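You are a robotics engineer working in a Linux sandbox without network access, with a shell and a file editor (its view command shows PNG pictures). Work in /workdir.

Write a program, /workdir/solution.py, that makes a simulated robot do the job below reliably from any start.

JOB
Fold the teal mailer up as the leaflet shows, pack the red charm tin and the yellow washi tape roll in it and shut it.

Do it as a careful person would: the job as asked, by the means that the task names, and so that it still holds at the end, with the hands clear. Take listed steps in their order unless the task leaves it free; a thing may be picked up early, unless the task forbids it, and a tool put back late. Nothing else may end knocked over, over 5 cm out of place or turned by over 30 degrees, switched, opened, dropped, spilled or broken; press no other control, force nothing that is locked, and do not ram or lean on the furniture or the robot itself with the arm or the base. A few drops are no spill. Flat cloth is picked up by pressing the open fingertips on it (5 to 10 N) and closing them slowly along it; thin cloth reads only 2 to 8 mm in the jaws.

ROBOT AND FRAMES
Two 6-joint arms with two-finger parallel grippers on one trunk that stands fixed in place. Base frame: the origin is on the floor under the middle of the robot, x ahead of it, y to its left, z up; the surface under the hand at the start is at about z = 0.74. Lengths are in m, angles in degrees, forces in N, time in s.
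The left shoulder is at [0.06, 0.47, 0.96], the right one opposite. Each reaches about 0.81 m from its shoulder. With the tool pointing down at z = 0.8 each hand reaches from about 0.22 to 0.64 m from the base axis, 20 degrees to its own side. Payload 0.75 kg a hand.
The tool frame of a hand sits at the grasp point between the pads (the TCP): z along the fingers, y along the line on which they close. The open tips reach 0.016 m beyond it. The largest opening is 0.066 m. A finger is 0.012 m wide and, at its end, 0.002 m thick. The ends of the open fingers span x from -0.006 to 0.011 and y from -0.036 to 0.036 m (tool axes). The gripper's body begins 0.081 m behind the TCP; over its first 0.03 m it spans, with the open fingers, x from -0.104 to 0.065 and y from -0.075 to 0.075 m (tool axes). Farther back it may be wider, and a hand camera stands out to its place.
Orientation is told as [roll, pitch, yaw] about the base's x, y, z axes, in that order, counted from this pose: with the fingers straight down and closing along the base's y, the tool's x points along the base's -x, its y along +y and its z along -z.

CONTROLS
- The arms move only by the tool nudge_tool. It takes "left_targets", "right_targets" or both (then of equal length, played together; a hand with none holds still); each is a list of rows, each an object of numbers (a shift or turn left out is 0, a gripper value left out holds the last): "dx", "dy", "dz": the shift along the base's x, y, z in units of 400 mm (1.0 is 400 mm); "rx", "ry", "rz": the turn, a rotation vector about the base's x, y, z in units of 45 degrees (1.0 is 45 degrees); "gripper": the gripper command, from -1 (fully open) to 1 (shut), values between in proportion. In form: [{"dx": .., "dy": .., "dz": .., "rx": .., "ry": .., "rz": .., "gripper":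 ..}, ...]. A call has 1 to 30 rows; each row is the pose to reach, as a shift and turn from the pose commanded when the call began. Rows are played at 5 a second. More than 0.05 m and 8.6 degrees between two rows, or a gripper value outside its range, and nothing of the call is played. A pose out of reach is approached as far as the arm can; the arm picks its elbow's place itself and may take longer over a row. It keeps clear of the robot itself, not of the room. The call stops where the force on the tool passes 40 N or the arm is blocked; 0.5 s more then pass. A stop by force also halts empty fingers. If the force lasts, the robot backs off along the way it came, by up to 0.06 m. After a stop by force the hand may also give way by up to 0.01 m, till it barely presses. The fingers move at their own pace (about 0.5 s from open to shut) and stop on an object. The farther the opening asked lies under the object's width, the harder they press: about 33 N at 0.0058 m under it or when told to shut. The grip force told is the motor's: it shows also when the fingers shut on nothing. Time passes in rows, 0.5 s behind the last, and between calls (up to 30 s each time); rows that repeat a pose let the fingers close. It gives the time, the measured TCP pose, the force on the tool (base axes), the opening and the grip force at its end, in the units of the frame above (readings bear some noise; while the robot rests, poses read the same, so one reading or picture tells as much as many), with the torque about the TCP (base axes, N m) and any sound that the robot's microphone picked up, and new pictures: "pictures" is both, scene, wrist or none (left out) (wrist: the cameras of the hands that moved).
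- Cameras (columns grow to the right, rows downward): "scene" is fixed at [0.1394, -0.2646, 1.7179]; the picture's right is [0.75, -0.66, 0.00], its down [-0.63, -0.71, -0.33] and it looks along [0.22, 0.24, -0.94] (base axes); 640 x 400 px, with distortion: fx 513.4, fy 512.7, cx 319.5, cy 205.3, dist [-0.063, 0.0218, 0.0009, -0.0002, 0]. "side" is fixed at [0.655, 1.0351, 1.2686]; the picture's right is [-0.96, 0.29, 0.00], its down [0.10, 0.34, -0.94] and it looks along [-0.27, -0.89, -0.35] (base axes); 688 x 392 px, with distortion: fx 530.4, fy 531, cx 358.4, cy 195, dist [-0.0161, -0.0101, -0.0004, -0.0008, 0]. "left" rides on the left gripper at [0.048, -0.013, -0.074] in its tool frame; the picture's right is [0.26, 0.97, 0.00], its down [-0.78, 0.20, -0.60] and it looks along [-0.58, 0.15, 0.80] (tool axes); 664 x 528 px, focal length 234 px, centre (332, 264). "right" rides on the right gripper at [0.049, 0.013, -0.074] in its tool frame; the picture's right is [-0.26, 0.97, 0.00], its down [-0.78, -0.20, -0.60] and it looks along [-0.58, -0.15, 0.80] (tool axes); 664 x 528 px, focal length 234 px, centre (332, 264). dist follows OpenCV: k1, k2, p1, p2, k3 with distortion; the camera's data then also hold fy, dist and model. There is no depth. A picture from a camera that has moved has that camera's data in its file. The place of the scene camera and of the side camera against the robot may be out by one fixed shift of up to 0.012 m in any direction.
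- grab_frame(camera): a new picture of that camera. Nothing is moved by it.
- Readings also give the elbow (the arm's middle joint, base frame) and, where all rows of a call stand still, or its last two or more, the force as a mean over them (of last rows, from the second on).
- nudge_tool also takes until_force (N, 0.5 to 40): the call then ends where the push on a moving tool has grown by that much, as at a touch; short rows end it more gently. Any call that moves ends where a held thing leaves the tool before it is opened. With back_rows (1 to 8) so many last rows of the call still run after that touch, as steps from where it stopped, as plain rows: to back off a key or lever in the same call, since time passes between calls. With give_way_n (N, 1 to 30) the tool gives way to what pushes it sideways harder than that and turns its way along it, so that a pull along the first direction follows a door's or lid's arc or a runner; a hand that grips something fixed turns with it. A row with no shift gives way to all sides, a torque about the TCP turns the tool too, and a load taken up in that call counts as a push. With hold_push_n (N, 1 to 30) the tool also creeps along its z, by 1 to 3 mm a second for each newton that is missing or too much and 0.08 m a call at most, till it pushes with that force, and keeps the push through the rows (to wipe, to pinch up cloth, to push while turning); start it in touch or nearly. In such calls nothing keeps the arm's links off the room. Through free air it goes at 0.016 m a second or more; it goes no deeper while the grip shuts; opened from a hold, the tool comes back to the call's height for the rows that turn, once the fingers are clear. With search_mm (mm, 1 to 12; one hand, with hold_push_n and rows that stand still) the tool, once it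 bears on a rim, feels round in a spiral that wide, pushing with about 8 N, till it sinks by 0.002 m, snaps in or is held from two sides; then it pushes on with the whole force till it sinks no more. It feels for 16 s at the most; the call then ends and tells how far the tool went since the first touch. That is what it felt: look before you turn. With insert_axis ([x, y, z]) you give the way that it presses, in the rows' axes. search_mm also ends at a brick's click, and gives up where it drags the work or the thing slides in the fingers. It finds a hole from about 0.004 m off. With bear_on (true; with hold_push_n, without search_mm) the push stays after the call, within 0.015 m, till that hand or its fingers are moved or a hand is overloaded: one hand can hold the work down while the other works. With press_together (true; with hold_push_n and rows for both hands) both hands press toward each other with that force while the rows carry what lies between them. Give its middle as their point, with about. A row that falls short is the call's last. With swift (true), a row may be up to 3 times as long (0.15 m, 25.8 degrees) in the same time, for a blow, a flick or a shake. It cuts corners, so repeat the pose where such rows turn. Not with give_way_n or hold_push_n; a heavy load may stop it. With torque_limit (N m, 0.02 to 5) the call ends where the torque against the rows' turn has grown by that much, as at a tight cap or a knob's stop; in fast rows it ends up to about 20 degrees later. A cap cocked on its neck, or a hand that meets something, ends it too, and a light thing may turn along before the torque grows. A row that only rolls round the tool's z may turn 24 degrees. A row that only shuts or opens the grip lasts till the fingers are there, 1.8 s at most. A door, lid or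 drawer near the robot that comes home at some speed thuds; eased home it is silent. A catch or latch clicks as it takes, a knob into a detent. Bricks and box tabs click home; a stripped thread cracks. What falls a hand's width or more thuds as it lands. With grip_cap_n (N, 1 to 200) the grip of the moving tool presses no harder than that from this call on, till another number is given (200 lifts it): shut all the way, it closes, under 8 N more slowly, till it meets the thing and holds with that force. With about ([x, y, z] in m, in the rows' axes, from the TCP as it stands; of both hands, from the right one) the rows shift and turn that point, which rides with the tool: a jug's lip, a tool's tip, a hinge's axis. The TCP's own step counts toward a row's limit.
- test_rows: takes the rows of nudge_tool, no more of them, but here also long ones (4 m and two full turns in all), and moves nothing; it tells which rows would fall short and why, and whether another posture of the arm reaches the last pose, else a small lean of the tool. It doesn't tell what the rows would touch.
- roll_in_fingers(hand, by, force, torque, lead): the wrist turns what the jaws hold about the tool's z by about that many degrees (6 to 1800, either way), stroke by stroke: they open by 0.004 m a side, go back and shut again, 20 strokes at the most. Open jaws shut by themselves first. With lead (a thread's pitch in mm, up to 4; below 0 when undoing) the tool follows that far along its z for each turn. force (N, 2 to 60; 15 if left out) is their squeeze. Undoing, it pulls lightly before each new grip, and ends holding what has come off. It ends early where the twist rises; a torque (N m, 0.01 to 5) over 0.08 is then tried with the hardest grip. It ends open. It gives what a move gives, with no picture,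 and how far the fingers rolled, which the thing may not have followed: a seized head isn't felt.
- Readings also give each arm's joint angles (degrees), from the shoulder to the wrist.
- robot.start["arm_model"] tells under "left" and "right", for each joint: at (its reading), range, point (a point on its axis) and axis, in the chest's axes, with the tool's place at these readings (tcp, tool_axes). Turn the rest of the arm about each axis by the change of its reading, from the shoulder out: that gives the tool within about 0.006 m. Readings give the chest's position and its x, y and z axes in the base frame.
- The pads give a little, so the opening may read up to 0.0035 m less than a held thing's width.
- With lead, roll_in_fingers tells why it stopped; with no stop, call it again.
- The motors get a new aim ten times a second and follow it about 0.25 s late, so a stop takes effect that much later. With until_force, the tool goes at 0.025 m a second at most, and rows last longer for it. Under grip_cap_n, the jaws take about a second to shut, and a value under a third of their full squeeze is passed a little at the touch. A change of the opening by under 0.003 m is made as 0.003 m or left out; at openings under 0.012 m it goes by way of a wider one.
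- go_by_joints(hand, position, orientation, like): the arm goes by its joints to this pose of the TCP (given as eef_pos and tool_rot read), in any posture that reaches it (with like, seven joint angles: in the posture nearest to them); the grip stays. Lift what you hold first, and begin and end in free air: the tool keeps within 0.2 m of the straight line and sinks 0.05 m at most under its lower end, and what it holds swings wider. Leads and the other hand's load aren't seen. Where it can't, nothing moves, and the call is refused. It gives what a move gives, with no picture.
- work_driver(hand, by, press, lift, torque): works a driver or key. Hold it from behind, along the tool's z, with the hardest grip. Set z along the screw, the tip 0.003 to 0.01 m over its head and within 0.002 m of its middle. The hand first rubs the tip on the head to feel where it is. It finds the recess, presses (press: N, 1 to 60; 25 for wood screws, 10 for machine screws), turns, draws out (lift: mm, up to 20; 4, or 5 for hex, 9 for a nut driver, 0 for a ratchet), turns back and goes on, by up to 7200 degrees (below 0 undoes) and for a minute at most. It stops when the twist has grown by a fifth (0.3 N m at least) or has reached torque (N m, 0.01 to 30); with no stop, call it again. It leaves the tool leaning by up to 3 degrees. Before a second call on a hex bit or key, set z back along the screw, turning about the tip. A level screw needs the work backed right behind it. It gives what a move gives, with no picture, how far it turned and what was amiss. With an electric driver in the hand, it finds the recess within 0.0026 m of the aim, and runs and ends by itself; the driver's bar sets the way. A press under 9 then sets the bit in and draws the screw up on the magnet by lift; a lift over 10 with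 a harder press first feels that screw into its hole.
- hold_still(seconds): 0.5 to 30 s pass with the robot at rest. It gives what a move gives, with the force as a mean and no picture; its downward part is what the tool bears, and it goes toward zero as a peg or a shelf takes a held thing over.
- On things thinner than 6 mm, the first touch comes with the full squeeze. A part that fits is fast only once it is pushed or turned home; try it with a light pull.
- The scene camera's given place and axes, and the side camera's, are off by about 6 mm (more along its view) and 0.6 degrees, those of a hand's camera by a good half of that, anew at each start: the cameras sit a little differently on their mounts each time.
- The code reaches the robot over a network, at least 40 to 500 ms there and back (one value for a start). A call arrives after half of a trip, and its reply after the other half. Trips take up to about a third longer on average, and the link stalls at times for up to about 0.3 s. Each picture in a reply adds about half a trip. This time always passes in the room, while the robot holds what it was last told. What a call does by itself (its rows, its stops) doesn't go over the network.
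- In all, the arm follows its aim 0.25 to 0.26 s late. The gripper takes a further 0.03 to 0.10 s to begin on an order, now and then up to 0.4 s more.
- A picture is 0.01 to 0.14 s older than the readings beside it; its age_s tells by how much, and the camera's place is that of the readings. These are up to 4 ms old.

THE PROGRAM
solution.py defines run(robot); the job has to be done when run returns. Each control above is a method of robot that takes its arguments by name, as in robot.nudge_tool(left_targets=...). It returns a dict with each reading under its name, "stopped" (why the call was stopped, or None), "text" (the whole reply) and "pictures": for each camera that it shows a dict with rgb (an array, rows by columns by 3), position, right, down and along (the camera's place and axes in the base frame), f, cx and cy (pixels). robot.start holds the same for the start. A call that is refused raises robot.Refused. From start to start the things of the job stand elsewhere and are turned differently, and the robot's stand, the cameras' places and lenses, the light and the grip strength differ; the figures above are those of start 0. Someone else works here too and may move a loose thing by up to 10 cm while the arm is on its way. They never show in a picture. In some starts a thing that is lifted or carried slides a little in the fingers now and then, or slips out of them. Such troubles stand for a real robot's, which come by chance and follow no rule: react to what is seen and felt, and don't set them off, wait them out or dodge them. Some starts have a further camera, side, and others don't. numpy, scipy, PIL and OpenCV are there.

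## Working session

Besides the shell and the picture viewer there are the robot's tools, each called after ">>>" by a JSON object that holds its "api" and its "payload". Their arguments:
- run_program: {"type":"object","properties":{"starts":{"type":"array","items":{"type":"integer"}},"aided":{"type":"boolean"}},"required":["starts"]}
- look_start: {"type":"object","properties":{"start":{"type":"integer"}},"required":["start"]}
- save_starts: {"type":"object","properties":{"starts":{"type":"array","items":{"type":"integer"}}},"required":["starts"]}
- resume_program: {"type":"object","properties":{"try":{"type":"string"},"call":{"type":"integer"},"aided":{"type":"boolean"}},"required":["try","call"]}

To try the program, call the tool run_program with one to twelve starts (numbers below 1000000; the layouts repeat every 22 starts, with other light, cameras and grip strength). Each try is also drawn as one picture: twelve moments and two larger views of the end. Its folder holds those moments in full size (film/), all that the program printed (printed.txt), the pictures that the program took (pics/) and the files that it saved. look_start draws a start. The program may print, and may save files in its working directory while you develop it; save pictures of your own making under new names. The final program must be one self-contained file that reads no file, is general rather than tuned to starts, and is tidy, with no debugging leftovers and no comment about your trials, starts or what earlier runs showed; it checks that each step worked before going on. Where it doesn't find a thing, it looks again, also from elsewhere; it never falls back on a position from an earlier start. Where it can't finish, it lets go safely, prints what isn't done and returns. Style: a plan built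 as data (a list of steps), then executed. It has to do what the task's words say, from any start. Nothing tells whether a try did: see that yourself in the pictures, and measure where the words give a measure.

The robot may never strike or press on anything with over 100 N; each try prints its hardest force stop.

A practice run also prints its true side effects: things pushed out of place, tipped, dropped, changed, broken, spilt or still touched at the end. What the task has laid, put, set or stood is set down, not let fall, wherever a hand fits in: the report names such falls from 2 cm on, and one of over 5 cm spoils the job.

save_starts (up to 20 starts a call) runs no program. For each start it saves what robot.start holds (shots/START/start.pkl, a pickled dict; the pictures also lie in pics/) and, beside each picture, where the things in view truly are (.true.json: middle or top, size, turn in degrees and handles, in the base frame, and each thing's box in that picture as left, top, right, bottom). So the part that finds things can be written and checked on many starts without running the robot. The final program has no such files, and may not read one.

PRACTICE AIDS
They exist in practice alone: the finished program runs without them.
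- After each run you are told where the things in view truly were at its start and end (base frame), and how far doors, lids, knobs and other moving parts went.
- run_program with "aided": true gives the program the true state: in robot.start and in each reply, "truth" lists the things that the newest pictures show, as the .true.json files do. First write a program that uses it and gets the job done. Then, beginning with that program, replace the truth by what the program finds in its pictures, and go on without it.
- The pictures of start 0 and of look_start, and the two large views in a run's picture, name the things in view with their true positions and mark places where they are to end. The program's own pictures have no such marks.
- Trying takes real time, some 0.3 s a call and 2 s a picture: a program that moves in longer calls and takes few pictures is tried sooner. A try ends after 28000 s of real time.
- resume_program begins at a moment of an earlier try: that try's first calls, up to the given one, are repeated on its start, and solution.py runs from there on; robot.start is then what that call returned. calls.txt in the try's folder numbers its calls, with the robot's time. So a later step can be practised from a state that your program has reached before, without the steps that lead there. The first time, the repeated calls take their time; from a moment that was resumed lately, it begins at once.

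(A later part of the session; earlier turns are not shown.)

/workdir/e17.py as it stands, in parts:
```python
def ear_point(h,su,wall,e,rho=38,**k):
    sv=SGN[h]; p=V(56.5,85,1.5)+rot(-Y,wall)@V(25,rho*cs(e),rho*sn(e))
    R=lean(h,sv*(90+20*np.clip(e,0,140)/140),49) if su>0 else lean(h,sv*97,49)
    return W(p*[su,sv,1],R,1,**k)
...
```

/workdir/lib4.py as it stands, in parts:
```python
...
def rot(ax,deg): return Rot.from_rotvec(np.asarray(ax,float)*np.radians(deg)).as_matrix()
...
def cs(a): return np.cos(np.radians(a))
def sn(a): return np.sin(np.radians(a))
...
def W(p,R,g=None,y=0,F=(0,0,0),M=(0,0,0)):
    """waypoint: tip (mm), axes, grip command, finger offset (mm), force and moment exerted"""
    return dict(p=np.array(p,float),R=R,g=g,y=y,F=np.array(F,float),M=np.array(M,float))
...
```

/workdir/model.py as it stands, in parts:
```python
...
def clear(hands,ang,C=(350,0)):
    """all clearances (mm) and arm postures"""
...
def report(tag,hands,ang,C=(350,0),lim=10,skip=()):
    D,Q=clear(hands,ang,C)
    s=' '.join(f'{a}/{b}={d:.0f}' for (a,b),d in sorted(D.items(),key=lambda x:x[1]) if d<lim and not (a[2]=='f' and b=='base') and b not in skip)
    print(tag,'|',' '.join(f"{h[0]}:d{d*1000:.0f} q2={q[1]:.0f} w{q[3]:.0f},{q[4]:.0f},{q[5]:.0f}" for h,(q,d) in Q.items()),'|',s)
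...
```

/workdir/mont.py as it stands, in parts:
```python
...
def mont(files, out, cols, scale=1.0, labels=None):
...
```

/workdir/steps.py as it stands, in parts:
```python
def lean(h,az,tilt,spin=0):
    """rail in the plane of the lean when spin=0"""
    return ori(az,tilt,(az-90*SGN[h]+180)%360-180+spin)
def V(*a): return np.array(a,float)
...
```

```bash
cd /workdir; cat lib4.py; cat steps.py
```

```text
import numpy as np, cv2, pickle, time, os, re
from scipy.spatial.transform import Rotation as Rot
np.set_printoptions(precision=1, suppress=True, linewidth=200)
R0=np.diag([-1.,1.,-1.])
X,Y,Z=np.eye(3)
def rot(ax,deg): return Rot.from_rotvec(np.asarray(ax,float)*np.radians(deg)).as_matrix()
def rpy2R(r): return Rot.from_euler('xyz',r,degrees=True).as_matrix()@R0
def cs(a): return np.cos(np.radians(a))
def sn(a): return np.sin(np.radians(a))
SIDES=('left','right'); SGN={'left':1,'right':-1}
TIP=np.array([0.002,0,0.016])
SH={'left':np.array([0.06,0.47,0.96]),'right':np.array([0.06,-0.47,0.96])}
L1,L2,L3=0.3059,0.3003,0.1997
KP=np.array([78,180,300,50,80,15.])
def ik(h,p,R,near=None,flip=None):
    w=p-L3*R[:,2]-SH[h]; az=np.arctan2(w[1],w[0]); r=np.hypot(w[0],w[1]); d=min(np.linalg.norm(w),L1+L2-1e-6)
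    a=np.arctan2(r,w[2])-np.arccos((L1**2+d**2-L2**2)/(2*L1*d))
    b=np.arctan2(r,w[2])+np.arccos((L2**2+d**2-L1**2)/(2*L2*d))
    q2=np.degrees(a)-11.31; q4=np.degrees(b)-q2
    F=rot(Z,np.degrees(az))@rot(Y,np.degrees(b))
    q5,q6,q7=Rot.from_matrix(F.T@R).as_euler('ZYZ',degrees=True); s=-SGN[h]
    q=np.array([s*np.degrees(az),q2,q4,s*q5,q6,s*q7])
    if near is None:
        return (q*[1,1,1,1,-1,1]+[0,0,0,180,0,180]+180)%360-180 if flip or (flip is None and abs(q[3])>150) else q
    c=[near+(x-near+180)%360-180 for x in (q,q*[1,1,1,1,-1,1]+[0,0,0,180,0,180])]
    return min(c,key=lambda x:np.abs(x-near).sum())
def chain(h,q):
    s=-SGN[h]; A=rot(Z,s*q[0]); y=A[:,1]; o=SH[h]
    e=o+A@rot(Y,q[1]+11.31)@Z*L1; F=A@rot(Y,q[1]+q[2]); w=e+F[:,2]*L2
    G=F@rot(Z,s*q[3]); H=G@rot(Y,q[4]); R=H@rot(Z,s*q[5])
    return np.array([s*Z,y,y,s*F[:,2],G[:,1],s*H[:,2]]),np.array([o,o,e,w,w,w]),w+L3*R[:,2],R
def fk(h,q): return chain(h,q)[2:]
def torques(h,q,at,F,M=(0,0,0)):
    ax,pt,p,R=chain(h,q); return np.cross(ax,p+R@at-pt)@F+ax@np.array(M,float)
def slack(h,q):
    """each joint's sag under the arm's weight and its dead band (degrees)"""
    ax,pt,p,R=chain(h,q); t=lambda arm: (np.cross(arm,-Z)*ax).sum(1)
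    e,w,z=t(pt[2]-pt),t(pt[3]-pt),t(R[:,2]*0.1)
    sag=e*[0,2.09,0,0,0,0]+w*[0,1.48,1.59,0,0,0]+z*[0,2.1,1.26,5.07,2.44,0]
    return sag,np.array([0.14,0.28+0.45*sag[1],0.37,0.19,0.22,0.15])
SHORT={'front wall':'F','back wall':'B','lid':'Lid','tuck flap':'T','left front ear':'eLF','right front ear':'eRF','left back ear':'eLB','right back ear':'eRB','left outer wall':'oL','left wall top':'tL','left inner wall':'iL','right outer wall':'oR','right wall top':'tR','right inner wall':'iR','left lid wing':'wL','right lid wing':'wR'}
def ori(lean_az,lean,spin=0):
    return rot(rot(Z,lean_az)@Y,lean)@rot(Z,spin)@R0
def slerp(Ra,Rb,t): return Rot.from_rotvec(t*Rot.from_matrix(Rb@Ra.T).as_rotvec()).as_matrix()@Ra
def W(p,R,g=None,y=0,F=(0,0,0),M=(0,0,0)):
    """waypoint: tip (mm), axes, grip command, finger offset (mm), force and moment exerted"""
    return dict(p=np.array(p,float),R=R,g=g,y=y,F=np.array(F,float),M=np.array(M,float))
def opening(mm): return 1-mm/33
class Bot:
    def __init__(s,robot):
        s.r=robot; s.last=robot.start; s.truth={}; s.note(s.last); s.log=[]
        s.variant=int(os.getcwd().split('start')[-1].split('_')[0])//22
        s.off={h:np.zeros(3) for h in SIDES}; s.cmd={}; s.aim={}; s.q={}; s.dir={}; s.load={}
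        for h in SIDES: s.resync(h,sag=True)
        if os.path.exists('/workdir/resume.pkl') and robot.start['clock']>0:
            st=pickle.load(open('/workdir/resume.pkl','rb'))
            for k,v in st.items(): setattr(s,k,v)
            s.note(s.last)
        else: s.frame(); s.n=0
        s.hist={}
    def keep(s):
        s.n+=1
        s.hist[s.n]=pickle.loads(pickle.dumps({k:getattr(s,k) for k in ('off','cmd','aim','q','dir','o','M','n','truth','load')}))
        s.log.append({h:dict(qc=ik(h,*s.cmd[h],s.qm(h)),q=s.qm(h),f=s.last[h+'_wrist_force'],m=s.last[h+'_moment']) for h in SIDES})
        pickle.dump(s.hist,open('hist.pkl','wb')); pickle.dump(s.log,open('log.pkl','wb'))
    def resync(s,h,sag=False):
        s.aim[h]=(s.pos(h),s.R(h)); s.q[h]=s.qm(h); s.dir[h]=np.zeros(6); s.load[h]=np.zeros(9)
        s.cmd[h]=fk(h,s.q[h]-slack(h,s.q[h])[0]) if sag else s.aim[h]
    def home(s,h,p,R,load=None,flip=None):
        q=ik(h,p,R,flip=flip); sag,band=slack(h,q); dr=np.clip((q-s.qm(h))/0.5,-1,1); pc,Rc=fk(h,q-sag+band*dr)
        rpy=Rot.from_matrix(Rc@R0).as_euler('xyz',degrees=True)
        s.note(s.r.go_by_joints(hand=h,position=list(map(float,pc)),orientation=rpy.tolist(),like=np.insert(q,2,0).tolist()))
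        s.aim[h]=(p,R); s.q[h]=q; s.dir[h]=dr; s.load[h]=np.zeros(9) if load is None else load; s.cmd[h]=(pc,Rc); s.keep()
        if np.abs(s.qm(h)-q).max()>3: print('posture',h,q,s.qm(h))
    def settle(s,h,d):
        """shift the aim by d (mm) to where contact holds the hand; the command stays"""
        s.aim[h]=(s.aim[h][0]+s.M@d/1000,s.aim[h][1]); s.q[h]=ik(h,*s.aim[h],s.q[h])
    def jump(s,h,w,flip=None):
        p,R,ld=s.pose(h,w); q=ik(h,p,R,flip=flip)
        if np.abs(q-s.q[h])[[3,5]].max()>100:
            wrist=np.array([0.34,SGN[h]*0.3,1.12]); high=ik(h,wrist+L3*R0[:,2],R0)
            for t in (s.q[h],q):
                k=np.r_[high[:3],t[3],np.clip(t[4],-25,25),t[5]]; s.home(h,*fk(h,k),flip=k[4]<0)
        s.home(h,p,R,ld,flip)
    def qm(s,h): return ik(h,s.pos(h),s.R(h),np.array(s.last[h+'_joint angles'])[[0,1,3,4,5,6]])
    def frame(s):
        m=s.truth['teal mailer']; s.o=np.array(m['centre'][:2]+[0.74]); s.M=rot(Z,(m['yaw']+180)%180-90)
    def note(s,rep):
        if 'left_eef_pos' in rep: s.last=rep
        s.fresh=[]
        for t in rep.get('truth',[]) or []:
            s.truth[t['name']]=t; s.fresh.append(t['name'])
    def ang(s,k): return next(s.truth['teal mailer '+n]['now'] for n in SHORT if SHORT[n]==k)
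    def pos(s,h): return np.array(s.last[h+'_eef_pos'])
    def R(s,h): return rpy2R(s.last[h+'_tool_rot'])
    def tip(s,h,y=0): return s.M.T@(s.pos(h)+s.R(h)@(TIP+[0,y/1000,0])-s.o)*1000-s.off[h]
    def lag(s,h): return s.M.T@(s.pos(h)+s.R(h)@TIP-s.aim[h][0]-s.aim[h][1]@TIP)*1000
    def force(s,h):
        """force exerted, from the joints' deflection"""
        q=s.qm(h); sag,band=slack(h,q); tau=KP*np.radians(ik(h,*s.cmd[h],q)+sag-band*s.dir[h]-q)
        J=np.array([torques(h,q,s.load[h][6:] if s.load[h][8] else TIP,e) for e in np.eye(3)]).T; w=1/(KP*band)
        return s.M.T@np.linalg.lstsq(J*w[:,None],tau*w,rcond=None)[0]
    def pose(s,h,w):
        R=s.M@w['R']; at=TIP+[0,w['y']/1000,0]
        return s.o+s.M@(w['p']+s.off[h])/1000-R@at,R,np.r_[s.M@w['F'],s.M@w['M'],at]
    def show(s,tag='',hands=SIDES):
        m=s.truth['teal mailer']
        a=' '.join(f"{SHORT[n[12:]]}={s.truth[n]['now']:.0f}" for n in sorted(s.fresh) if n[12:] in SHORT and abs(s.truth[n]['now'])>1.5)
        d=s.M.T@(np.array(m['centre'])-s.o)*1000
        I=lambda v:','.join(f'{x:.0f}' for x in np.round(v)+0)
        t=' '.join(f"{h[0]}:e({I(s.lag(h))}) F({I(s.force(h))}){np.linalg.norm(s.last[h+'_wrist_force']):.0f}" for h in hands)
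        print(f"{s.n} {tag}|{t}|{I(d)} y{(m['yaw']+180)%180-90-np.degrees(np.arctan2(s.M[1,0],s.M[0,0])):.0f}"+(f" t{m['tilt']}" if m['tilt'] else '')+f"|{a}")
    def play(s,paths,**kw):
        n=max(len(p) for p in paths.values())
        paths={h:p+[p[-1]]*(n-len(p)) for h,p in paths.items()}
        for i in range(0,n,30):
            k2=dict(kw); rows={}; new={}; each={h:[] for h in paths}
            if i+30<n: k2.pop('pictures',None)
            for h,path in paths.items():
                q,dr=s.q[h],s.dir[h]; p0,Ra=s.cmd[h]; out=[]; run=0; low=99; ld=s.load[h]; bend=np.degrees(torques(h,q,ld[6:],ld[:3],ld[3:6])/KP)
                for p,R,g,ld in path[i:i+30]:
                    q1=ik(h,p,R,q); bend1=np.degrees(torques(h,q1,ld[6:],ld[:3],ld[3:6])/KP)
                    dr=np.clip(dr+(q1-q+0.2*(bend1-bend))/0.12,-1,1); q,bend=q1,bend1
                    sag,band=slack(h,q); low=min(low,abs(q[4]))
                    pc,Rc=fk(h,q-sag+band*dr+bend)
                    row=dict(zip(('dx','dy','dz','rx','ry','rz'),map(float,np.r_[(pc-p0)/0.4,Rot.from_matrix(Rc@Ra.T).as_rotvec(degrees=True)/45])))
                    if g is not None: row['gripper']=float(g)
                    out.append(row); each[h].append((q,dr,(pc,Rc),(p,R),ld))
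                if low<10: print('  ! singular',h,low)
                rows[h+'_targets']=out; new[h]=(q,dr,(pc,Rc),(p,R),ld,run)
            rep=s.r.nudge_tool(**rows,**k2); s.note(rep)
            bad=None
            for l in rep['text'].split('\n'):
                if 'reach' in l or 'sound' in l or 'heard' in l or 'click' in l: print('  !',l[:150])
                if 'out of reach' in l: bad=int(re.search(r'row (\d+)',l).group(1))
            for h in paths: s.q[h],s.dir[h],s.cmd[h],s.aim[h],s.load[h]=new[h][:5] if bad is None else each[h][bad-1]
            if rep['stopped']:
                print('  STOPPED',str(rep['stopped'])[:90])
                for h in SIDES: s.resync(h,sag=True)
            if rep['stopped'] or bad: s.keep(); break
            s.keep()
        return rep
    def go(s,step=25,astep=6,fstep=3,rest=1,**kw):
        tg={h:kw.pop(h) for h in SIDES if h in kw}
        tg={h:(t if isinstance(t,list) else [t]) for h,t in tg.items()}
        N=max(len(t) for t in tg.values()); tg={h:t+[t[-1]]*(N-len(t)) for h,t in tg.items()}
        paths={h:[] for h in tg}; cur={h:(*s.aim[h],s.load[h]) for h in tg}
        for k in range(N):
            nxt={h:s.pose(h,t[k]) for h,t in tg.items()}
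            n=int(np.ceil(max(max(np.linalg.norm(nxt[h][0]-cur[h][0])*1000/step,np.degrees(Rot.from_matrix(nxt[h][1]@cur[h][1].T).magnitude())/astep,np.linalg.norm((nxt[h][2]-cur[h][2])[:3]*[1,1,0.5])/fstep,0.5) for h in tg)))
            for h,t in tg.items():
                (p0,Ra,la),(p,R,lb)=cur[h],nxt[h]; at=lb[6:]
                for j in range(1,n+1):
                    a=j/n; Rj=slerp(Ra,R,a); paths[h].append(((p0+Ra@at)*(1-a)+(p+R@at)*a-Rj@at,Rj,t[k]['g'],np.r_[(la*(1-a)+lb*a)[:6],at]))
                cur[h]=nxt[h]
        return s.play({h:p+[p[-1]]*rest for h,p in paths.items()},**kw)
    def wait(s,t):
        s.note(s.r.hold_still(seconds=t)); s.keep()
    def snap(s,cam):
        s.note(s.r.grab_frame(camera=cam)); s.keep()
    def park(s):
        for h in SIDES: s.home(h,np.array([0.33,SGN[h]*0.25,0.95]),R0)
def lean(h,az,tilt,spin=0):
    """rail in the plane of the lean when spin=0"""
    return ori(az,tilt,(az-90*SGN[h]+180)%360-180+spin)
def V(*a): return np.array(a,float)
def other(h): return 'left' if h=='right' else 'right'
def yaw_of(b): return np.degrees(np.arctan2(b.M[1,0],b.M[0,0]))
def aimed(b,h,y=0): return b.M.T@(b.aim[h][0]+b.aim[h][1]@(TIP+[0,y/1000,0])-b.o)*1000-b.off[h]
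def shift(b,h,d,g=None): return W(aimed(b,h)+d,b.M.T@b.aim[h][1],g)
def rise(b,hands=SIDES,dz=60): b.go(**{h:shift(b,h,Z*dz) for h in hands},rest=0)
def touch(b,**w):
    """set the fingertips down on their waypoints and learn their height there"""
    b.go(**{h:{**t,'p':t['p']+Z*10,'F':np.zeros(3)} for h,t in w.items()},step=15,rest=0)
    b.go(**{h:{**t,'p':t['p']-Z*1,'F':-5*Z} for h,t in w.items()},step=4)
    for h,t in w.items():
        b.off[h][2]+=b.tip(h,t['y'])[2]-t['p'][2]; b.settle(h,b.tip(h,t['y'])-aimed(b,h,t['y']))
def drag(b,x,y,yaw,flat=False,N=8):
    b.frame(); d=b.M.T@(V(x,y,0.74)-b.o)*1000; da=yaw-yaw_of(b)
    spots=[(-30,170),(0,170),(35,170)]+flat*[(0,120),(35,120),(85,115),(180,108)]
    def room(h,p):
        ends=[b.o+b.M@q/1000 for q in (p,rot(Z,da)@p+d)]
        return min(min(e[0]-0.26,0.57-np.linalg.norm((e-SH[h])[:2]),np.linalg.norm((e-SH[h])[:2])-0.28) for e in ends)
    P={h:max((V(u,SGN[h]*v,3) for u,v in spots),key=lambda p:room(h,p)) for h in SIDES}
    R={h:rot(Z,-np.clip(yaw_of(b)+da/2,-10,10))@lean(h,SGN[h]*90,5) for h in SIDES}
    for h in SIDES: b.jump(h,W(P[h]+Z*80,R[h]))
    touch(b,**{h:W(P[h],R[h],1) for h in SIDES})
    P={h:b.tip(h) for h in SIDES}; n=int(max(np.linalg.norm(d)/20,abs(da)/8))+1
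    at=lambda h,t: rot(Z,da*t)@P[h]+d*t
    def fr(h,t):
        v=at(h,t+0.01)-at(h,t); return 0.3*N*v/np.linalg.norm(v)-N*Z
    b.go(**{h:[W(P[h],R[h],1,F=-N*Z)]+[W(at(h,t),rot(Z,da*t)@R[h],1,F=fr(h,t)) for t in np.linspace(0,1,n+1)] for h in SIDES},step=12,rest=2); b.show('drag')
    b.go(**{h:W(b.tip(h),rot(Z,da)@R[h],1,F=-2*Z) for h in SIDES},rest=0)
    rise(b); b.snap('scene'); b.frame(); print('at',b.o[:2]*1000,yaw_of(b))
class Holder:
    def __init__(s,b,h,p,R,N=13,g=1,up=25):
        s.b,s.h,s.p,s.R,s.N,s.g=b,h,V(*p),R,N,g
        b.jump(h,W(s.p+Z*up,R)); touch(b,**{h:W(s.p,R,g)}); s.p=b.tip(h)
    def __call__(s,f=np.zeros(3),k=0.8): return {s.h:W(s.p,s.R,s.g,F=V(-f[0]*k,-f[1]*k,-s.N))}
    def release(s):
        s.b.go(**{s.h:[W(s.p,s.R,s.g,F=-3*Z),W(s.p+Z*12,s.R,s.g)]},step=8,rest=0)
def lift_edge(b,h,c,az,r,R,H,fa,ft,key,goals=(12,24,36),need=8):
    c=V(*c,0); d=rot(Z,az)@X; y=33*np.sign(R[:,1]@d)
    rad=lambda a: d*cs(a)+Z*sn(a)
    tan=lambda a: -d*sn(a)+Z*cs(a)
    b.jump(h,W(c+d*(r+9)+Z*40,R,-1,y)); b.go(**{h:W(c+d*(r+9)+Z*25,R,-1,y)},**H(),rest=0)
    for k in range(3):
        touch(b,**{h:W(c+d*(r+9),R,-1,y)})
        b.go(**{h:W(c+d*r,R,-1,y,F=-d*fa-4*Z)},**H(-d*(fa+1),1),step=4,rest=2); b.show('pre')
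        t=b.tip(h,y); c1=t-d*r; c1[2]=0; a=0
        for goal in goals:
            f=fa*-rad((a+goal)/2)+min(goal/18,1)*ft*tan(goal)
            b.go(**{h:W(c1+r*rad(goal),R,-1,y,F=f)},**H(f),step=4)
            t=b.tip(h,y)-c1; a=np.degrees(np.arctan2(t[2],t@d))
        b.show(f'a {a:.0f} r {np.hypot(t[2],t@d):.0f}',[h])
        b.go(**{h:[W(c1+r*rad(a)+d*10,R,-1,y),W(c+d*(r+15)+Z*25,R,-1,y)]},**H(),step=8); b.show('rest',[])
        if sum(b.ang(k) for k in key.split('+'))>need: break
def push_over(b,h,c,az,r,R,H,ft,top,key,rr=42):
    c=V(*c,1.5); d=rot(Z,az)@X; y=33*np.sign(R[:,1]@d)
    rad=lambda a: d*cs(a)+Z*sn(a)
    tan=lambda a: -d*sn(a)+Z*cs(a)
    b.go(**{h:[W(c+d*(r+12)+Z*20,R,-1,y),W(c+d*(r+10)+Z*4,R,-1,y),W(c+d*(r-5)+Z*4,R,-1,y,F=-d*2),W(c+rr*rad(25),R,-1,y,F=-d*ft*0.6)]},**H(-d*ft*0.6),step=6); b.show('under',[h])
    for a in (50,75,100,125,top):
        f=tan(a)*ft*(0.3+0.7*a/150)
        b.go(**{h:W(c+rr*rad(a-3),R,-1,y,F=f)},**H(f),step=8); b.show(f'push {a}')
    b.wait(4); b.snap('side'); b.show('held',[h])
    b.go(**{h:[W(c+rr*rad(a),R,-1,y) for a in (125,100,75)]},**H(),step=10); b.show('back',[])
```

```bash
cd /workdir; cat e13.py; echo ------; cat e15.py; echo ------; cat e16.py; echo ------; cat e17.py; echo -----; cat model.py; echo ----; cat res.py; cat util.py
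```

```text
def back_wall(b):
    h='right'
    H=Holder(b,'left',(-17,0,3),lean('left',95,35,-160))
    lift_edge(b,h,(80,-85),-90,52,0,H,6,1.7,'eRB')
    c=V(56.5,0,1.5); rad=lambda a: X*cs(a)+Z*sn(a); tan=lambda a: -X*sn(a)+Z*cs(a)
    R=lambda a: ori(-90,48+min(a,90)/15,min(a,90)); y=-33
    b.jump(h,W((88,-165,25),R(0),-1,y)); touch(b,right=W((88,-150,0),R(0),-1,y))
    b.go(right=[W((88,-150,5),R(0),-1,y),W((90,-130,4),R(0),-1,y),W((96,-100,3.5),R(0),-1,y,F=(0,1,0)),W((98,-70,5),R(0),-1,y,F=(0,4,1))],**H(Y*4),step=8); b.show('wedge')
    for a in (20,40,60,80,100):
        f=tan(a)*min(1+a/25,4)
        b.go(right=W(c+42*rad(a-4)-Y*68,R(a),-1,y,F=f),**H(f),step=8,astep=5); b.show(f'b{a}',[h])
        if a>30 and b.ang('B')<a-25: return
    b.wait(2); b.snap('side')
    b.go(right=[W(c+42*rad(70)-Y*68,R(70),-1,y),W(c+42*rad(42)-Y*72,R(45),-1,y),W(c+42*rad(42)+V(0,-160,30),R(45),-1,y)],**H(),step=14); b.show('out',[])
    rise(b,['left'],30); b.go(left=shift(b,'left',V(-10,150,60)),right=shift(b,h,V(0,-30,40))); b.snap('scene'); drag(b,0.32,-0.05,-26)
    H=Holder(b,'left',(-25,105,3),lean('left',90,48,-90))
    R=lean(h,-25,50); v=35
    b.go(right=shift(b,h,V(0,-90,30))); b.jump(h,W((150,-190,90),R,1)); b.go(right=[W((175,-130,25),R,1),W((165,0,20),R,1),W(c+48*rad(40)+Y*v,R,1)],**H(),step=14); b.show('behind')
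    for a in (70,90,110,130,150):
        f=tan(a)*(2+(a-50)/30)-Z*(a>80)*1.5
        b.go(right=W(c+48*rad(a-4)+Y*v,R,1,F=f),**H(f),step=8); b.show(f'd{a}')
    b.wait(4); b.snap('side'); b.show('held')
    b.go(right=[W(c+48*rad(a)+Y*v,R,1) for a in (120,90,60)],**H(),step=10); b.snap('scene'); b.show('back',[])
def run(robot):
    b=Bot(robot); b.park(); b.snap('scene')
    drag(b,0.33,0.02,-5,True)
    back_wall(b)
------
def ear_grip(B,e,g,tilt=38,r=30,d=26,**k):
    A=rot(-Y,B)@rot(-X,e); t=rot(Z,-tilt)
    return W(V(56.5,-85,1.5)+A@V(r,-d,0),A@t@np.array([[0,0,-1.],[-1,0,0],[0,1,0]]),g,**k)
def run(robot):
    b=Bot(robot); h='right'
    rise(b,['left'],30); b.go(left=shift(b,'left',V(-10,170,80)),right=shift(b,h,V(0,-30,40))); b.snap('scene'); b.frame(); b.off[h][:]=0
    B0=b.ang('B')+6; e0=b.ang('eRB')-5; w=ear_grip(B0,e0,opening(36)); back=-w['R'][:,2]
    b.jump(h,{**w,'p':w['p']+back*70},True); b.go(right=[{**w,'p':w['p']+back*50},w],step=12); b.show('at',[h])
    b.go(right=[{**w,'g':1}]*4); b.show('grip %.1f'%(b.last['right_width']*1000),[h])
    for B,e in ((70,10),(95,0),(120,-10),(135,-18),(148,-25)):
        M=min(0.1+(B-60)*0.002,0.28)
        b.go(right=ear_grip(B,e,1,M=(0,-M,0),F=(0,0,-M/0.113)),astep=5); b.show(f'p{B} %.1f'%(b.last['right_width']*1000),[h])
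    b.wait(4); b.snap('side'); b.show('held',[h])
    b.go(right=[ear_grip(120,-10,1),ear_grip(86,0,1)],astep=6); b.show('up',[h])
    w=ear_grip(86,0,1); w['p']=w['p']+V(55,-20,3); b.go(right=w,step=12); b.show('carried',[h])
    b.go(right=[{**w,'g':opening(30)}]*3); b.go(right=shift(b,h,-w['R'][:,2]*70)); b.snap('scene'); b.show('end',[])
------
def front_wall(b):
    h='right'; b.frame()
    H=Holder(b,'left',(8,70,3),lean('left',90,44),up=70)
    lift_edge(b,h,(-56.5,50),180,58.5,rot(X,18)@ori(180,12,90),H,9,3.5,'F')
    push_over(b,h,(-56.5,25),180,58.5,rot(X,15)@ori(180,22,90),H,6,152,'F')
    rise(b,[h],60); b.go(left=shift(b,'left',V(0,80,70)),right=shift(b,h,V(30,-200,30))); b.snap('scene'); b.show('end',[])
def run(robot):
    b=Bot(robot); rise(b,['right'],40); front_wall(b)
------
def ear_point(h,su,wall,e,rho=38,**k):
    sv=SGN[h]; p=V(56.5,85,1.5)+rot(-Y,wall)@V(25,rho*cs(e),rho*sn(e))
    R=lean(h,sv*(90+20*np.clip(e,0,140)/140),49) if su>0 else lean(h,sv*97,49)
    return W(p*[su,sv,1],R,1,**k)
def ear(b,h,su,H):
    sv=SGN[h]; key='e'+h[0].upper()+'FB'[su>0]; wall=b.ang('FB'[su>0])
    w=ear_point(h,su,wall,-38,44)
    b.jump(h,{**w,'p':w['p']+V(0,sv*45,30),'g':None}); b.go(**{h:[{**w,'p':w['p']+V(0,sv*30,10)},w]},**H(),step=12,rest=0)
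    ws=[]
    for e in (0,30,60,85,110,134):
        f=V(-su*cs(e),-sv*sn(e),0)*(0.5+1.7*e/134); ws.append(ear_point(h,su,min(wall+e/10,88),e,F=f))
    b.go(**{h:ws[:4]},**H(ws[3]['F']),step=9); b.show('mid',[h])
    b.go(**{h:ws[4:]},**H(f),step=9); b.show('in',[h]); b.wait(3.5); b.show('held',[])
    w=ear_point(h,su,85,60)
    b.go(**{h:[ear_point(h,su,85,100),w,{**w,'p':w['p']+V(0,sv*35,20)}]},**H(),step=12); b.show(key,[])
def ears(b,h):
    o=other(h); so=SGN[o]; b.snap('scene'); b.frame()
    H=Holder(b,o,(-10,so*15,3),lean(o,so*100,24,180),up=90)
    for su in (1,-1): ear(b,h,su,H)
    return H
def run(robot):
    b=Bot(robot)
    H=ears(b,'right'); H.release(); rise(b,['left'],90); b.go(left=shift(b,'left',V(0,160,0)))
    H=ears(b,'left'); b.snap('scene'); b.snap('side'); b.show('end',[])
-----
from lib4 import *
from scipy.spatial import ConvexHull
def sym(pts): return pts+[(u,-v) for u,v in pts[::-1]]
PAN={'base':(None,None,None,[(-56.5,-88.2),(56.5,-88.2),(56.5,88.2),(-56.5,88.2)]),
 'F':('base',(-56.5,0),Y,[(-56.5,85),(-115,85),(-115,-85),(-56.5,-85)]),
 'B':('base',(56.5,0),-Y,[(56.5,85),(115.5,85),(115.5,-85),(56.5,-85)]),
 'Lid':('B',(115.5,0),-Y,sym([(115.5,77),(225.3,77)])),
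 'T':('Lid',(225.3,0),-Y,sym([(225.3,73),(261,72),(273,66),(278,54)]))}
for s,k in ((1,'L'),(-1,'R')):
    m=lambda P,a=1:[(a*u,s*v) for u,v in P]
    ear=[(59.5,85),(59.5,134),(63,137),(96.5,137),(109.5,113.5),(112,85)]
    PAN['e'+k+'F']=('F',(0,s*85),s*X,m(ear,-1)); PAN['e'+k+'B']=('B',(0,s*85),s*X,m(ear))
    PAN['o'+k]=('base',(0,s*88.2),s*X,m([(-56.5,88.2),(56.5,88.2),(56.5,147.3),(-56.5,147.3)]))
    PAN['t'+k]=('o'+k,(0,s*147.3),s*X,m([(-55,147.3),(55,147.3),(55,154.1),(-55,154.1)]))
    PAN['i'+k]=('t'+k,(0,s*154.1),s*X,m([(-53,154.1),(53,154.1),(51,211.5),(-51,211.5)]))
    PAN['w'+k]=('Lid',(0,s*77),s*X,m([(117,77),(117,86),(123,101),(139,117),(167,129),(199,128),(216,80),(216,77)]))
def frames(ang):
    T={}
    for n,(par,c,ax,_) in PAN.items():
        if par is None: T[n]=(np.eye(3),np.zeros(3)); continue
        c=np.array([*c,1.5]); A=rot(ax,ang.get(n,0)); R,t=T[par]; T[n]=(R@A,R@(c-A@c)+t)
    return T
def place(ang,n,u,v,z=1.5):
    R,t=frames(ang)[n]; return R@[u,v,z]+t
def fill(poly,d=5):
    P=np.array(poly,float); out=[P[i]+(P[(i+1)%len(P)]-P[i])*t for i in range(len(P)) for t in np.arange(0,1,d/2/np.linalg.norm(P[(i+1)%len(P)]-P[i]))]
    g=np.array([(u,v) for u in np.arange(P[:,0].min(),P[:,0].max(),d) for v in np.arange(P[:,1].min(),P[:,1].max(),d)])
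    E=ConvexHull(P).equations; g=g[(g@E[:,:2].T+E[:,2]).max(1)<0]
    P=np.vstack([out,g]); return np.c_[P,np.full(len(P),1.5)]
PTS={n:fill(p[3]) for n,p in PAN.items()}
def bx(x0,x1,y0,y1,z0,z1): return np.array([[x,y,z] for x in (x0,x1) for y in (y0,y1) for z in (z0,z1)],float)
from functools import lru_cache
@lru_cache(None)
def parts(h,w):
    P={}
    for s in (1,-1):
        a=w/2
        P['f+' if s>0 else 'f-']=np.array([[x,s*y,16] for x in (-3,7) for y in (a,a+2)]+[[x,s*y,-60] for x in (-34,20) for y in (a+7,a+33)]+[[x,s*y,-80] for x in (-25,20) for y in (a+7,a+33)],float)
    P['rail']=bx(-22,22,-75,75,-100,-78); P['motor']=bx(-28,28,-25,25,-215,-81); P['block']=bx(-108,-40,-23,23,-148,-98)
    y=-13*SGN[h]; P['cam']=bx(25,65,y-10,y+10,-92,-68)
    out={}
    for n,V in P.items():
        H=ConvexHull(V); S=np.vstack([V[a]+(V[b]-V[a])*np.linspace(0,1,12)[:,None] for t in H.simplices for a,b in ((t[0],t[1]),(t[1],t[2]),(t[0],t[2]))])
        out[n]=(np.unique(np.round(H.equations,4),axis=0),np.unique(np.round(S),axis=0))
    return out
def tcp(w): return w['p']-w['R']@(TIP*1000+[0,w['y'],0])
def width(w): return int(round((1-w['g'])*33))
def dist(E,P): return (P@E[:,:3].T+E[:,3]).max(1).min()
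def clear(hands,ang,C=(350,0)):
    """all clearances (mm) and arm postures"""
    T=frames(ang); D={}; Q={}; o=np.array([C[0],C[1],740.]); M=rot(Z,C[2] if len(C)>2 else 0)
    for h,w in hands.items():
        p=tcp(w); R=w['R']; q=ik(h,(M@p+o)/1000,M@R); Q[h]=(q,np.linalg.norm((M@p+o)/1000-L3*M@R[:,2]-SH[h]))
        for n,(E,S) in parts(h,width(w)).items():
            S=S@R.T+p
            if n[0]!='f': D[h[0]+'.'+n,'table']=S[:,2].min()
            D[h[0]+'.'+n,'slab']=np.maximum(S@M[0]+C[0]-180,S[:,2]-93).min()
            for k,(A,t) in T.items(): D[h[0]+'.'+n,k]=dist(E,(PTS[k]@A.T+t-p)@R)-1.5
            if h=='left' and 'right' in hands:
                v=hands['right']
                for k,(E2,S2) in parts('right',width(v)).items():
                    D['l.'+n,'r.'+k]=min(dist(E2,(S-tcp(v))@v['R']),dist(E,(S2@v['R'].T+tcp(v)-p)@R))
    return D,Q
def report(tag,hands,ang,C=(350,0),lim=10,skip=()):
    D,Q=clear(hands,ang,C)
    s=' '.join(f'{a}/{b}={d:.0f}' for (a,b),d in sorted(D.items(),key=lambda x:x[1]) if d<lim and not (a[2]=='f' and b=='base') and b not in skip)
    print(tag,'|',' '.join(f"{h[0]}:d{d*1000:.0f} q2={q[1]:.0f} w{q[3]:.0f},{q[4]:.0f},{q[5]:.0f}" for h,(q,d) in Q.items()),'|',s)
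def lean(h,az,tilt,spin=0):
    """rail in the plane of the lean when spin=0"""
    return ori(az,tilt,(az-90*SGN[h]+180)%360-180+spin)
----
import pickle,sys
pickle.dump(pickle.load(open(f'/workdir/runs/{sys.argv[1]}/hist.pkl','rb'))[int(sys.argv[2])],open('/workdir/resume.pkl','wb'))
import json, cv2, numpy as np, glob, pickle
from mont import mont
def loadpic(base):
    c=json.load(open(base+'.json'))
    c={k:(np.array(v) if isinstance(v,list) else v) for k,v in c.items()}
    c['rgb']=cv2.imread(base+'.png')[:,:,::-1].copy()
    return c
def project(c,P):
    P=np.asarray(P,float); d=P-c['position']
    z=d@c['along']; x=d@c['right']/z; y=d@c['down']/z
    if 'dist' in c:
        k1,k2,p1,p2,k3=c['dist']; r2=x*x+y*y; s=1+r2*(k1+r2*(k2+r2*k3))
        x,y=x*s+2*p1*x*y+p2*(r2+2*x*x), y*s+p1*(r2+2*y*y)+2*p2*x*y
    return np.stack([c['f']*x+c['cx'],c.get('fy',c['f'])*y+c['cy']],-1)
def topdown(c,z=0.743,x0=0.05,x1=0.85,y0=-0.6,y1=0.6,res=0.002):
    xs=np.arange(x1,x0,-res); ys=np.arange(y1,y0,-res)
    X,Y=np.meshgrid(xs,ys,indexing='ij')
    uv=project(c,np.stack([X,Y,np.full_like(X,z)],-1)).astype(np.float32)
    return cv2.remap(c['rgb'],uv[...,0],uv[...,1],cv2.INTER_CUBIC)
def truth(i):
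    T={}
    for f in glob.glob(f'shots/{i}/pics/*.true.json'):
        for t in json.load(open(f))['things']: T[t['name']]=t
    return T
```

```bash
cd /workdir; ls runs; ls runs/026_start19 runs/026_start19/film runs/026_start19/pics; cat runs/026_start19/printed.txt; ls v | head -80; cat mont.py
```

```text
003_start16
004_start19
005_start19
006_start19
007_start19
008_start19
009_start4
009_start9
010_start4
010_start9
011_start4
012_start26
012_start4
012_start48
013_start4
014_start26
014_start4
015_start26
015_start4
015_start48
016_start26
016_start4
016_start48
017_start18
017_start40
017_start46
018_start18
019_start40
020_start14
020_start36
021_start14
021_start41
021_start57
022_start19
023_start19
024_start19
025_start19
026_start19
runs/026_start19:
calls.txt
film
film.png
hist.pkl
log.pkl
pics
printed.txt
solution.py

runs/026_start19/film:
00_93s.png
01_106s.png
02_113s.png
03_127s.png
04_142s.png
05_142s.png
06_159s.png
07_169s.png
08_186s.png
09_206s.png
10_220s.png
11_228s.png

runs/026_start19/pics:
110_scene.json
110_scene.png
111_scene.json
111_scene.png
136_scene.json
136_scene.png
159_scene.json
159_scene.png
160_side.json
160_side.png
93 mid|r:e(-2,2,1) F(0,1,2)3|1,-1,1 y0|B=82 F=85 eLF=-13 eRB=89 eRF=-13
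94 in|r:e(2,1,2) F(-9,-13,8)7|1,-1,1 y0|B=73 F=85 eLF=-13 eRB=128 eRF=-13
95 held||1,-1,1 y0|B=73 F=85 eLF=-13 eRB=129 eRF=-13
96 eRB||1,-1,1 y0|B=73 F=85 eLF=-13 eRB=74 eRF=-13
99 mid|r:e(0,1,1) F(0,2,-3)9|1,-1,1 y0|B=73 F=88 eLF=-13 eRB=74 eRF=85
100 in|r:e(-4,3,2) F(-1,0,-1)7|1,-1,1 y0|B=73 F=73 eLF=-13 eRB=74 eRF=147
101 held||1,-1,1 y0|B=73 F=73 eLF=-13 eRB=74 eRF=148
102 eRF||1,-1,1 y0|B=73 F=73 eLF=-13 eRB=74 eRF=85
116 mid|l:e(8,8,2) F(1,-7,-6)8|1,0,1 y0|B=91 F=73 eLB=78 eLF=-13 eRB=74 eRF=85
117 in|l:e(33,33,4) F(4,-19,-18)17|1,0,1 y0|B=81 F=73 eLB=48 eRB=74 eRF=85
118 held||1,0,1 y0|B=81 F=73 eLB=48 eRB=74 eRF=85
119 eLB||1,0,1 y0|B=82 F=73 eLB=40 eLF=-13 eRB=74 eRF=85
122 mid|l:e(0,-1,2) F(-2,0,-2)8|1,0,1 y0|B=81 F=84 eLB=40 eLF=94 eRB=73 eRF=85
123 in|l:e(-3,-4,1) F(-5,4,2)6|1,0,1 y0|B=81 F=75 eLB=40 eLF=142 eRB=73 eRF=85
124 held||1,0,1 y0|B=81 F=75 eLB=40 eLF=142 eRB=73 eRF=85
125 eLF||1,0,1 y0|B=81 F=75 eLB=40 eLF=82 eRB=73 eRF=85
127 end||1,0,1 y0|B=81 F=75 eLB=40 eLF=82 eRB=73 eRF=85
a.png
b.png
import sys, cv2, numpy as np
def mont(files, out, cols, scale=1.0, labels=None):
    ims=[]
    for i,f in enumerate(files):
        im=cv2.imread(f) if isinstance(f,str) else f
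        if im is None: im=np.zeros((100,100,3),np.uint8)
        im=cv2.resize(im,None,fx=scale,fy=scale,interpolation=cv2.INTER_AREA if scale<1 else cv2.INTER_CUBIC)
        if labels: 
            cv2.putText(im,str(labels[i]),(4,18),0,0.6,(0,0,0),3); cv2.putText(im,str(labels[i]),(4,18),0,0.6,(0,255,255),1)
        ims.append(im)
    h=max(i.shape[0] for i in ims); w=max(i.shape[1] for i in ims)
    rows=(len(ims)+cols-1)//cols
    M=np.zeros((rows*h,cols*w,3),np.uint8)
    for k,im in enumerate(ims):
        M[k//cols*h:k//cols*h+im.shape[0],k%cols*w:k%cols*w+im.shape[1]]=im
    cv2.imwrite(out,M)
if __name__=='__main__':
    out=sys.argv[1]; cols=int(sys.argv[2]); sc=float(sys.argv[3]); fs=sys.argv[4:]
    mont(fs,out,cols,sc,[f.split('/')[-1][:-4] for f in fs])
```

View /workdir/start0/pics/000_scene.png

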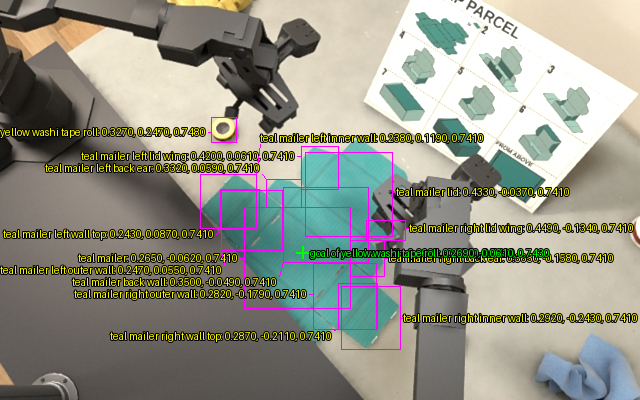

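```bash
cd /workdir; python3 - <<'E'
import cv2,numpy as np
from mont import mont
a=cv2.imread('runs/026_start19/pics/159_scene.png'); b=cv2.imread('runs/026_start19/pics/160_side.png')
c=cv2.imread('runs/026_start19/pics/136_scene.png'); d=cv2.imread('runs/026_start19/film/09_206s.png')
print(a.shape,b.shape,d.shape)
mont([a,b,c,d],'v/a.png',2,1.0)
E
cat runs/026_start19/calls.txt | tail -45
```

```text
(400, 640, 3) (392, 688, 3) (400, 640, 3)
83 141.9 s nudge_tool
84 142.0 s grab_frame
85 142.1 s grab_frame
86 143.5 s go_by_joints
87 145.7 s go_by_joints
88 147.0 s go_by_joints
89 148.8 s nudge_tool
90 150.2 s nudge_tool
91 152.8 s go_by_joints
92 154.6 s nudge_tool
93 157.8 s nudge_tool
94 159.5 s nudge_tool
95 163.6 s hold_still
96 166.2 s nudge_tool
97 167.5 s go_by_joints
98 169.3 s nudge_tool
99 172.5 s nudge_tool
100 174.1 s nudge_tool
101 178.2 s hold_still
102 180.8 s nudge_tool
103 182.2 s nudge_tool
104 183.6 s nudge_tool
105 185.8 s nudge_tool
106 185.9 s grab_frame
107 187.3 s go_by_joints
108 190.0 s go_by_joints
109 191.5 s go_by_joints
110 193.3 s nudge_tool
111 194.7 s nudge_tool
112 195.8 s go_by_joints
113 198.3 s go_by_joints
114 199.9 s go_by_joints
115 201.7 s nudge_tool
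116 204.9 s nudge_tool
117 206.5 s nudge_tool
118 210.6 s hold_still
119 213.2 s nudge_tool
120 214.5 s go_by_joints
121 216.3 s nudge_tool
122 219.5 s nudge_tool
123 221.3 s nudge_tool
124 225.4 s hold_still
125 228.1 s nudge_tool
126 228.2 s grab_frame
127 228.3 s grab_frame
```

View /workdir/v/a.png

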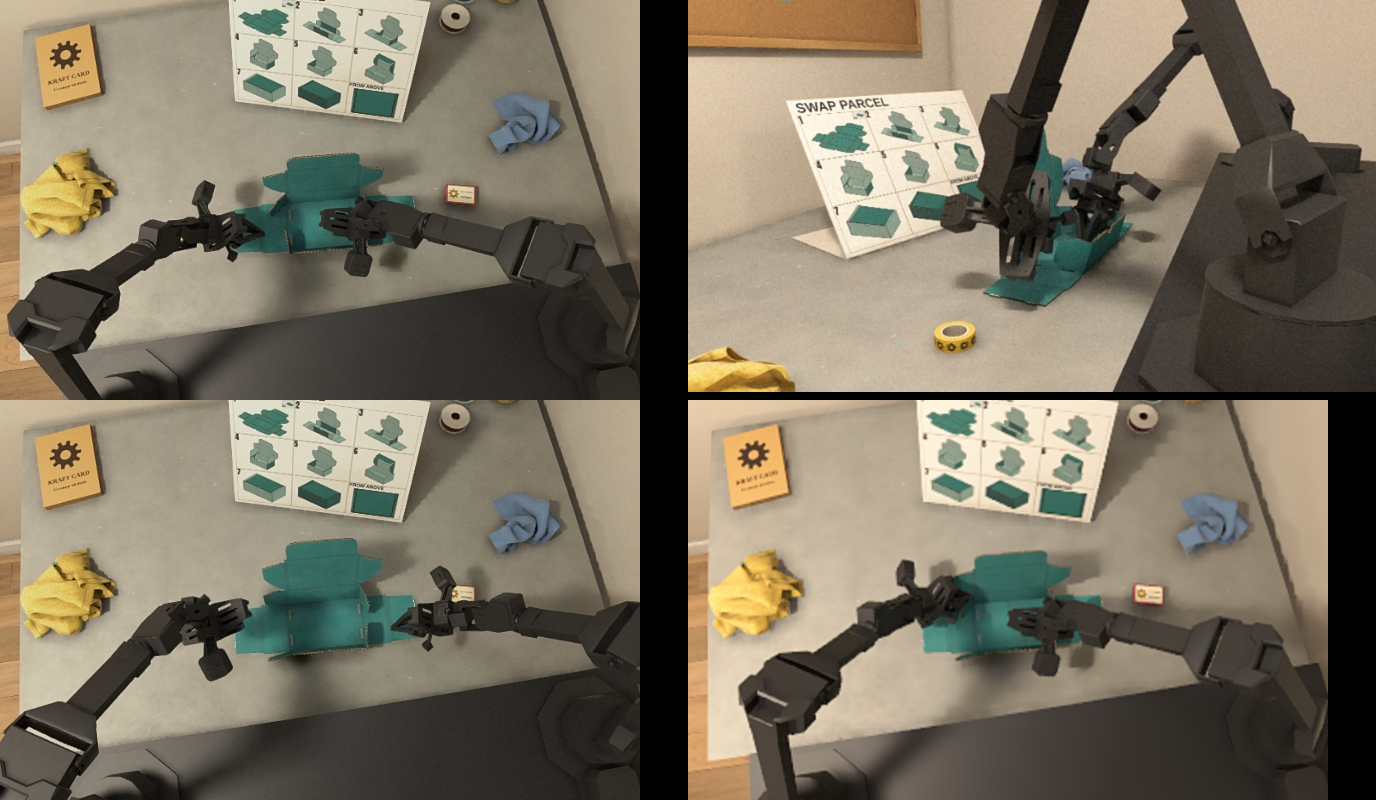

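```bash
cd /workdir; nproc; python3 - <<'E'
import pickle
s=pickle.load(open('shots/19/start.pkl','rb'))
for h in ('left','right'):
    m=s['arm_model'][h]
    for j in (m['joints'] if 'joints' in m else m): print(h,j if not isinstance(j,dict) else (j.get('range'),j.get('axis')))
E
python3 - <<'E'
import time
exec(open('/workdir/model.py').read()); exec(open('/workdir/steps.py').read()); exec(open('/workdir/e17.py').read())
h='left'
Hw=W((-10,-15,3),lean('right',-100,24,180),1)
t=time.time()
for e in (-38,0,30,60,85,110,134):
    report(f'e{e}',{'left':ear_point(h,1,82,e),'right':Hw},dict(B=82,F=80,eLB=max(e,0),eRB=80,eRF=80),C=(386,0),lim=14,skip=('eLB','oL','tL','iL'))
print(time.time()-t)
E
```

```text
2
left at
left range
left point
left axis
left slides
left tcp
left tool_axes
right at
right range
right point
right axis
right slides
right tcp
right tool_axes
e-38 | l:d457 q2=45 w74,45,-32 r:d475 q2=43 w24,30,-138 | l.rail/wL=5 r.f+/F=8 r.cam/eRB=9 r.rail/eRF=10
e0 | l:d433 q2=42 w78,44,-37 r:d475 q2=43 w24,30,-138 | r.f+/F=8 r.cam/eRB=9 r.rail/eRF=10 l.rail/wL=12
e30 | l:d407 q2=38 w86,40,-41 r:d475 q2=43 w24,30,-138 | r.f+/F=8 r.cam/eRB=9 r.rail/eRF=10 l.rail/wL=12
e60 | l:d392 q2=37 w96,35,-45 r:d475 q2=43 w24,30,-138 | r.f+/F=8 r.cam/eRB=9 r.rail/eRF=10
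e85 | l:d389 q2=36 w103,32,-46 r:d475 q2=43 w24,30,-138 | r.f+/F=8 r.cam/eRB=9 r.rail/eRF=10
e110 | l:d394 q2=37 w109,28,-47 r:d475 q2=43 w24,30,-138 | r.f+/F=8 r.cam/eRB=9 r.rail/eRF=10
e134 | l:d404 q2=38 w113,25,-47 r:d475 q2=43 w24,30,-138 | r.f+/F=8 r.cam/eRB=9 r.rail/eRF=10 l.block/wL=11 l.f-/wL=13
0.1500871181488037
```

```bash
cd /workdir; cat > opt.py <<'E'
exec(open('/workdir/model.py').read()); exec(open('/workdir/steps.py').read())
def margin(hands,ang,C,h,skip=(),fw=3.0):
    """smallest clearance of hand h (finger clearances count fw-fold), with posture penalties"""
    D,Q=clear(hands,ang,C); m=[]
    for (a,b),d in D.items():
        if not (a[0]==h[0] or b[:2]==h[0]+'.'): continue
        if a[2]=='f':
            if b in skip or b=='base': continue
            m.append((d*fw if '.' not in b else d,a,b))
        else: m.append((d,a,b))
    q,d=Q[h]
    m+=[((0.585-d)*1000,'reach',''),((abs(q[4])-8)*2.5,'sing',''),((110-abs(q[4]))*2,'q6',''),((178-abs(q[5]))*2,'q7',''),((178-abs(q[3]))*2,'q5','')]
    return min(m)
def search(f,lo,hi,n=150,it=200,seed=0,top=3):
    r=np.random.default_rng(seed); lo=np.array(lo,float); hi=np.array(hi,float)
    P=sorted(((f(x),x) for x in lo+(hi-lo)*r.random((n,len(lo)))),key=lambda t:-t[0][0])[:top]
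    for v,x in P:
        s=0.12
        for i in range(it//top):
            y=np.clip(x+(hi-lo)*s*r.standard_normal(len(lo)),lo,hi); w=f(y)
            if w[0]>v[0]: v,x=w,y
            else: s=max(s*0.96,0.01)
        print(np.round(x),'%.0f'%v[0],v[1:])
E
python3 - <<'E'
import pickle
s=pickle.load(open('/workdir/shots/19/start.pkl','rb')); print(s['arm_model']['left']['range'])
exec(open('/workdir/opt.py').read())
h='left'
Hw=W((-10,-15,3),lean('right',-100,24,180),1)
def f(x):
    out=[]
    for e in (-35,30,85,140):
        t=np.clip(e/140,0,1); p=V(56.5,85,1.5)+rot(-Y,80)@V(25,38*cs(e),38*sn(e))
        R=lean(h,x[0]+t*(x[1]-x[0]),x[2]+t*(x[3]-x[2]),x[4])
        out.append(margin({'left':W(p,R,1),'right':Hw},dict(B=80,F=80,eLB=max(e,0),eRB=80,eRF=80),(386,0),h,skip=('eLB',)))
    return min(out)
search(f,[50,50,35,35,-180],[130,130,75,75,180],n=200,it=300,top=4)
E
```

```text
[[-175.0, 175.0], [-104.0, 70.0], [0.0, 0.0], [2.0, 178.0], [-175.0, 175.0], [-105.0, 126.0], [-175.0, 175.0]]
[112. 110.  45.  56. -74.] 15 ('l.rail', 'wL')
[ 122.  114.   52.   46. -177.] 12 ('l.rail', 'wL')
[ 69. 119.  57.  46. -75.] 13 ('l.cam', 'eLF')
[ 52. 115.  46.  55. -79.] 16 ('l.rail', 'wL')
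```

```bash
cd /workdir; python3 - <<'E'
exec(open('/workdir/opt.py').read())
h='left'
Hw=W((-10,-15,3),lean('right',-100,24,180),1)
for su in (1,-1):
  for e,rho in ((-35,44),(0,42),(30,40),(85,38),(140,38)):
    k='eL'+'FB'[su>0]
    p=(V(56.5,85,1.5)+rot(-Y,78)@V(28,rho*cs(e),rho*sn(e)))*[su,1,1]
    for sp in (0,):
        def f(x): return margin({'left':W(p,lean(h,x[0],x[1],x[2]),1),'right':Hw},{**dict(B=78,F=78,eLB=80,eRB=80,eRF=80),k:max(e,0)},(386,0),h,skip=(k,))
        print(su,e,end=' '); search(f,[70,35,sp-40],[130,70,sp+40],n=40,it=50,top=1)
E
```

```text
1 -35 [96. 51. 33.] 23 ('l.rail', 'wL')
1 0 [121.  46. -40.] 34 ('sing', '')
1 30 [109.  46. -33.] 39 ('l.motor', 'wL')
1 85 [112.  45.   0.] 31 ('l.cam', 'eLF')
1 140 [120.  52. -16.] 16 ('l.cam', 'eLF')
-1 -35 [86. 36. -3.] 52 ('l.block', 'wL')
-1 0 [ 98.  42. -40.] 51 ('sing', '')
-1 30 [103.  45. -40.] 50 ('l.rail', 'table')
-1 85 [118.  49.  39.] 43 ('sing', '')
-1 140 [106.  44. -25.] 26 ('l.f+', 'F')
```

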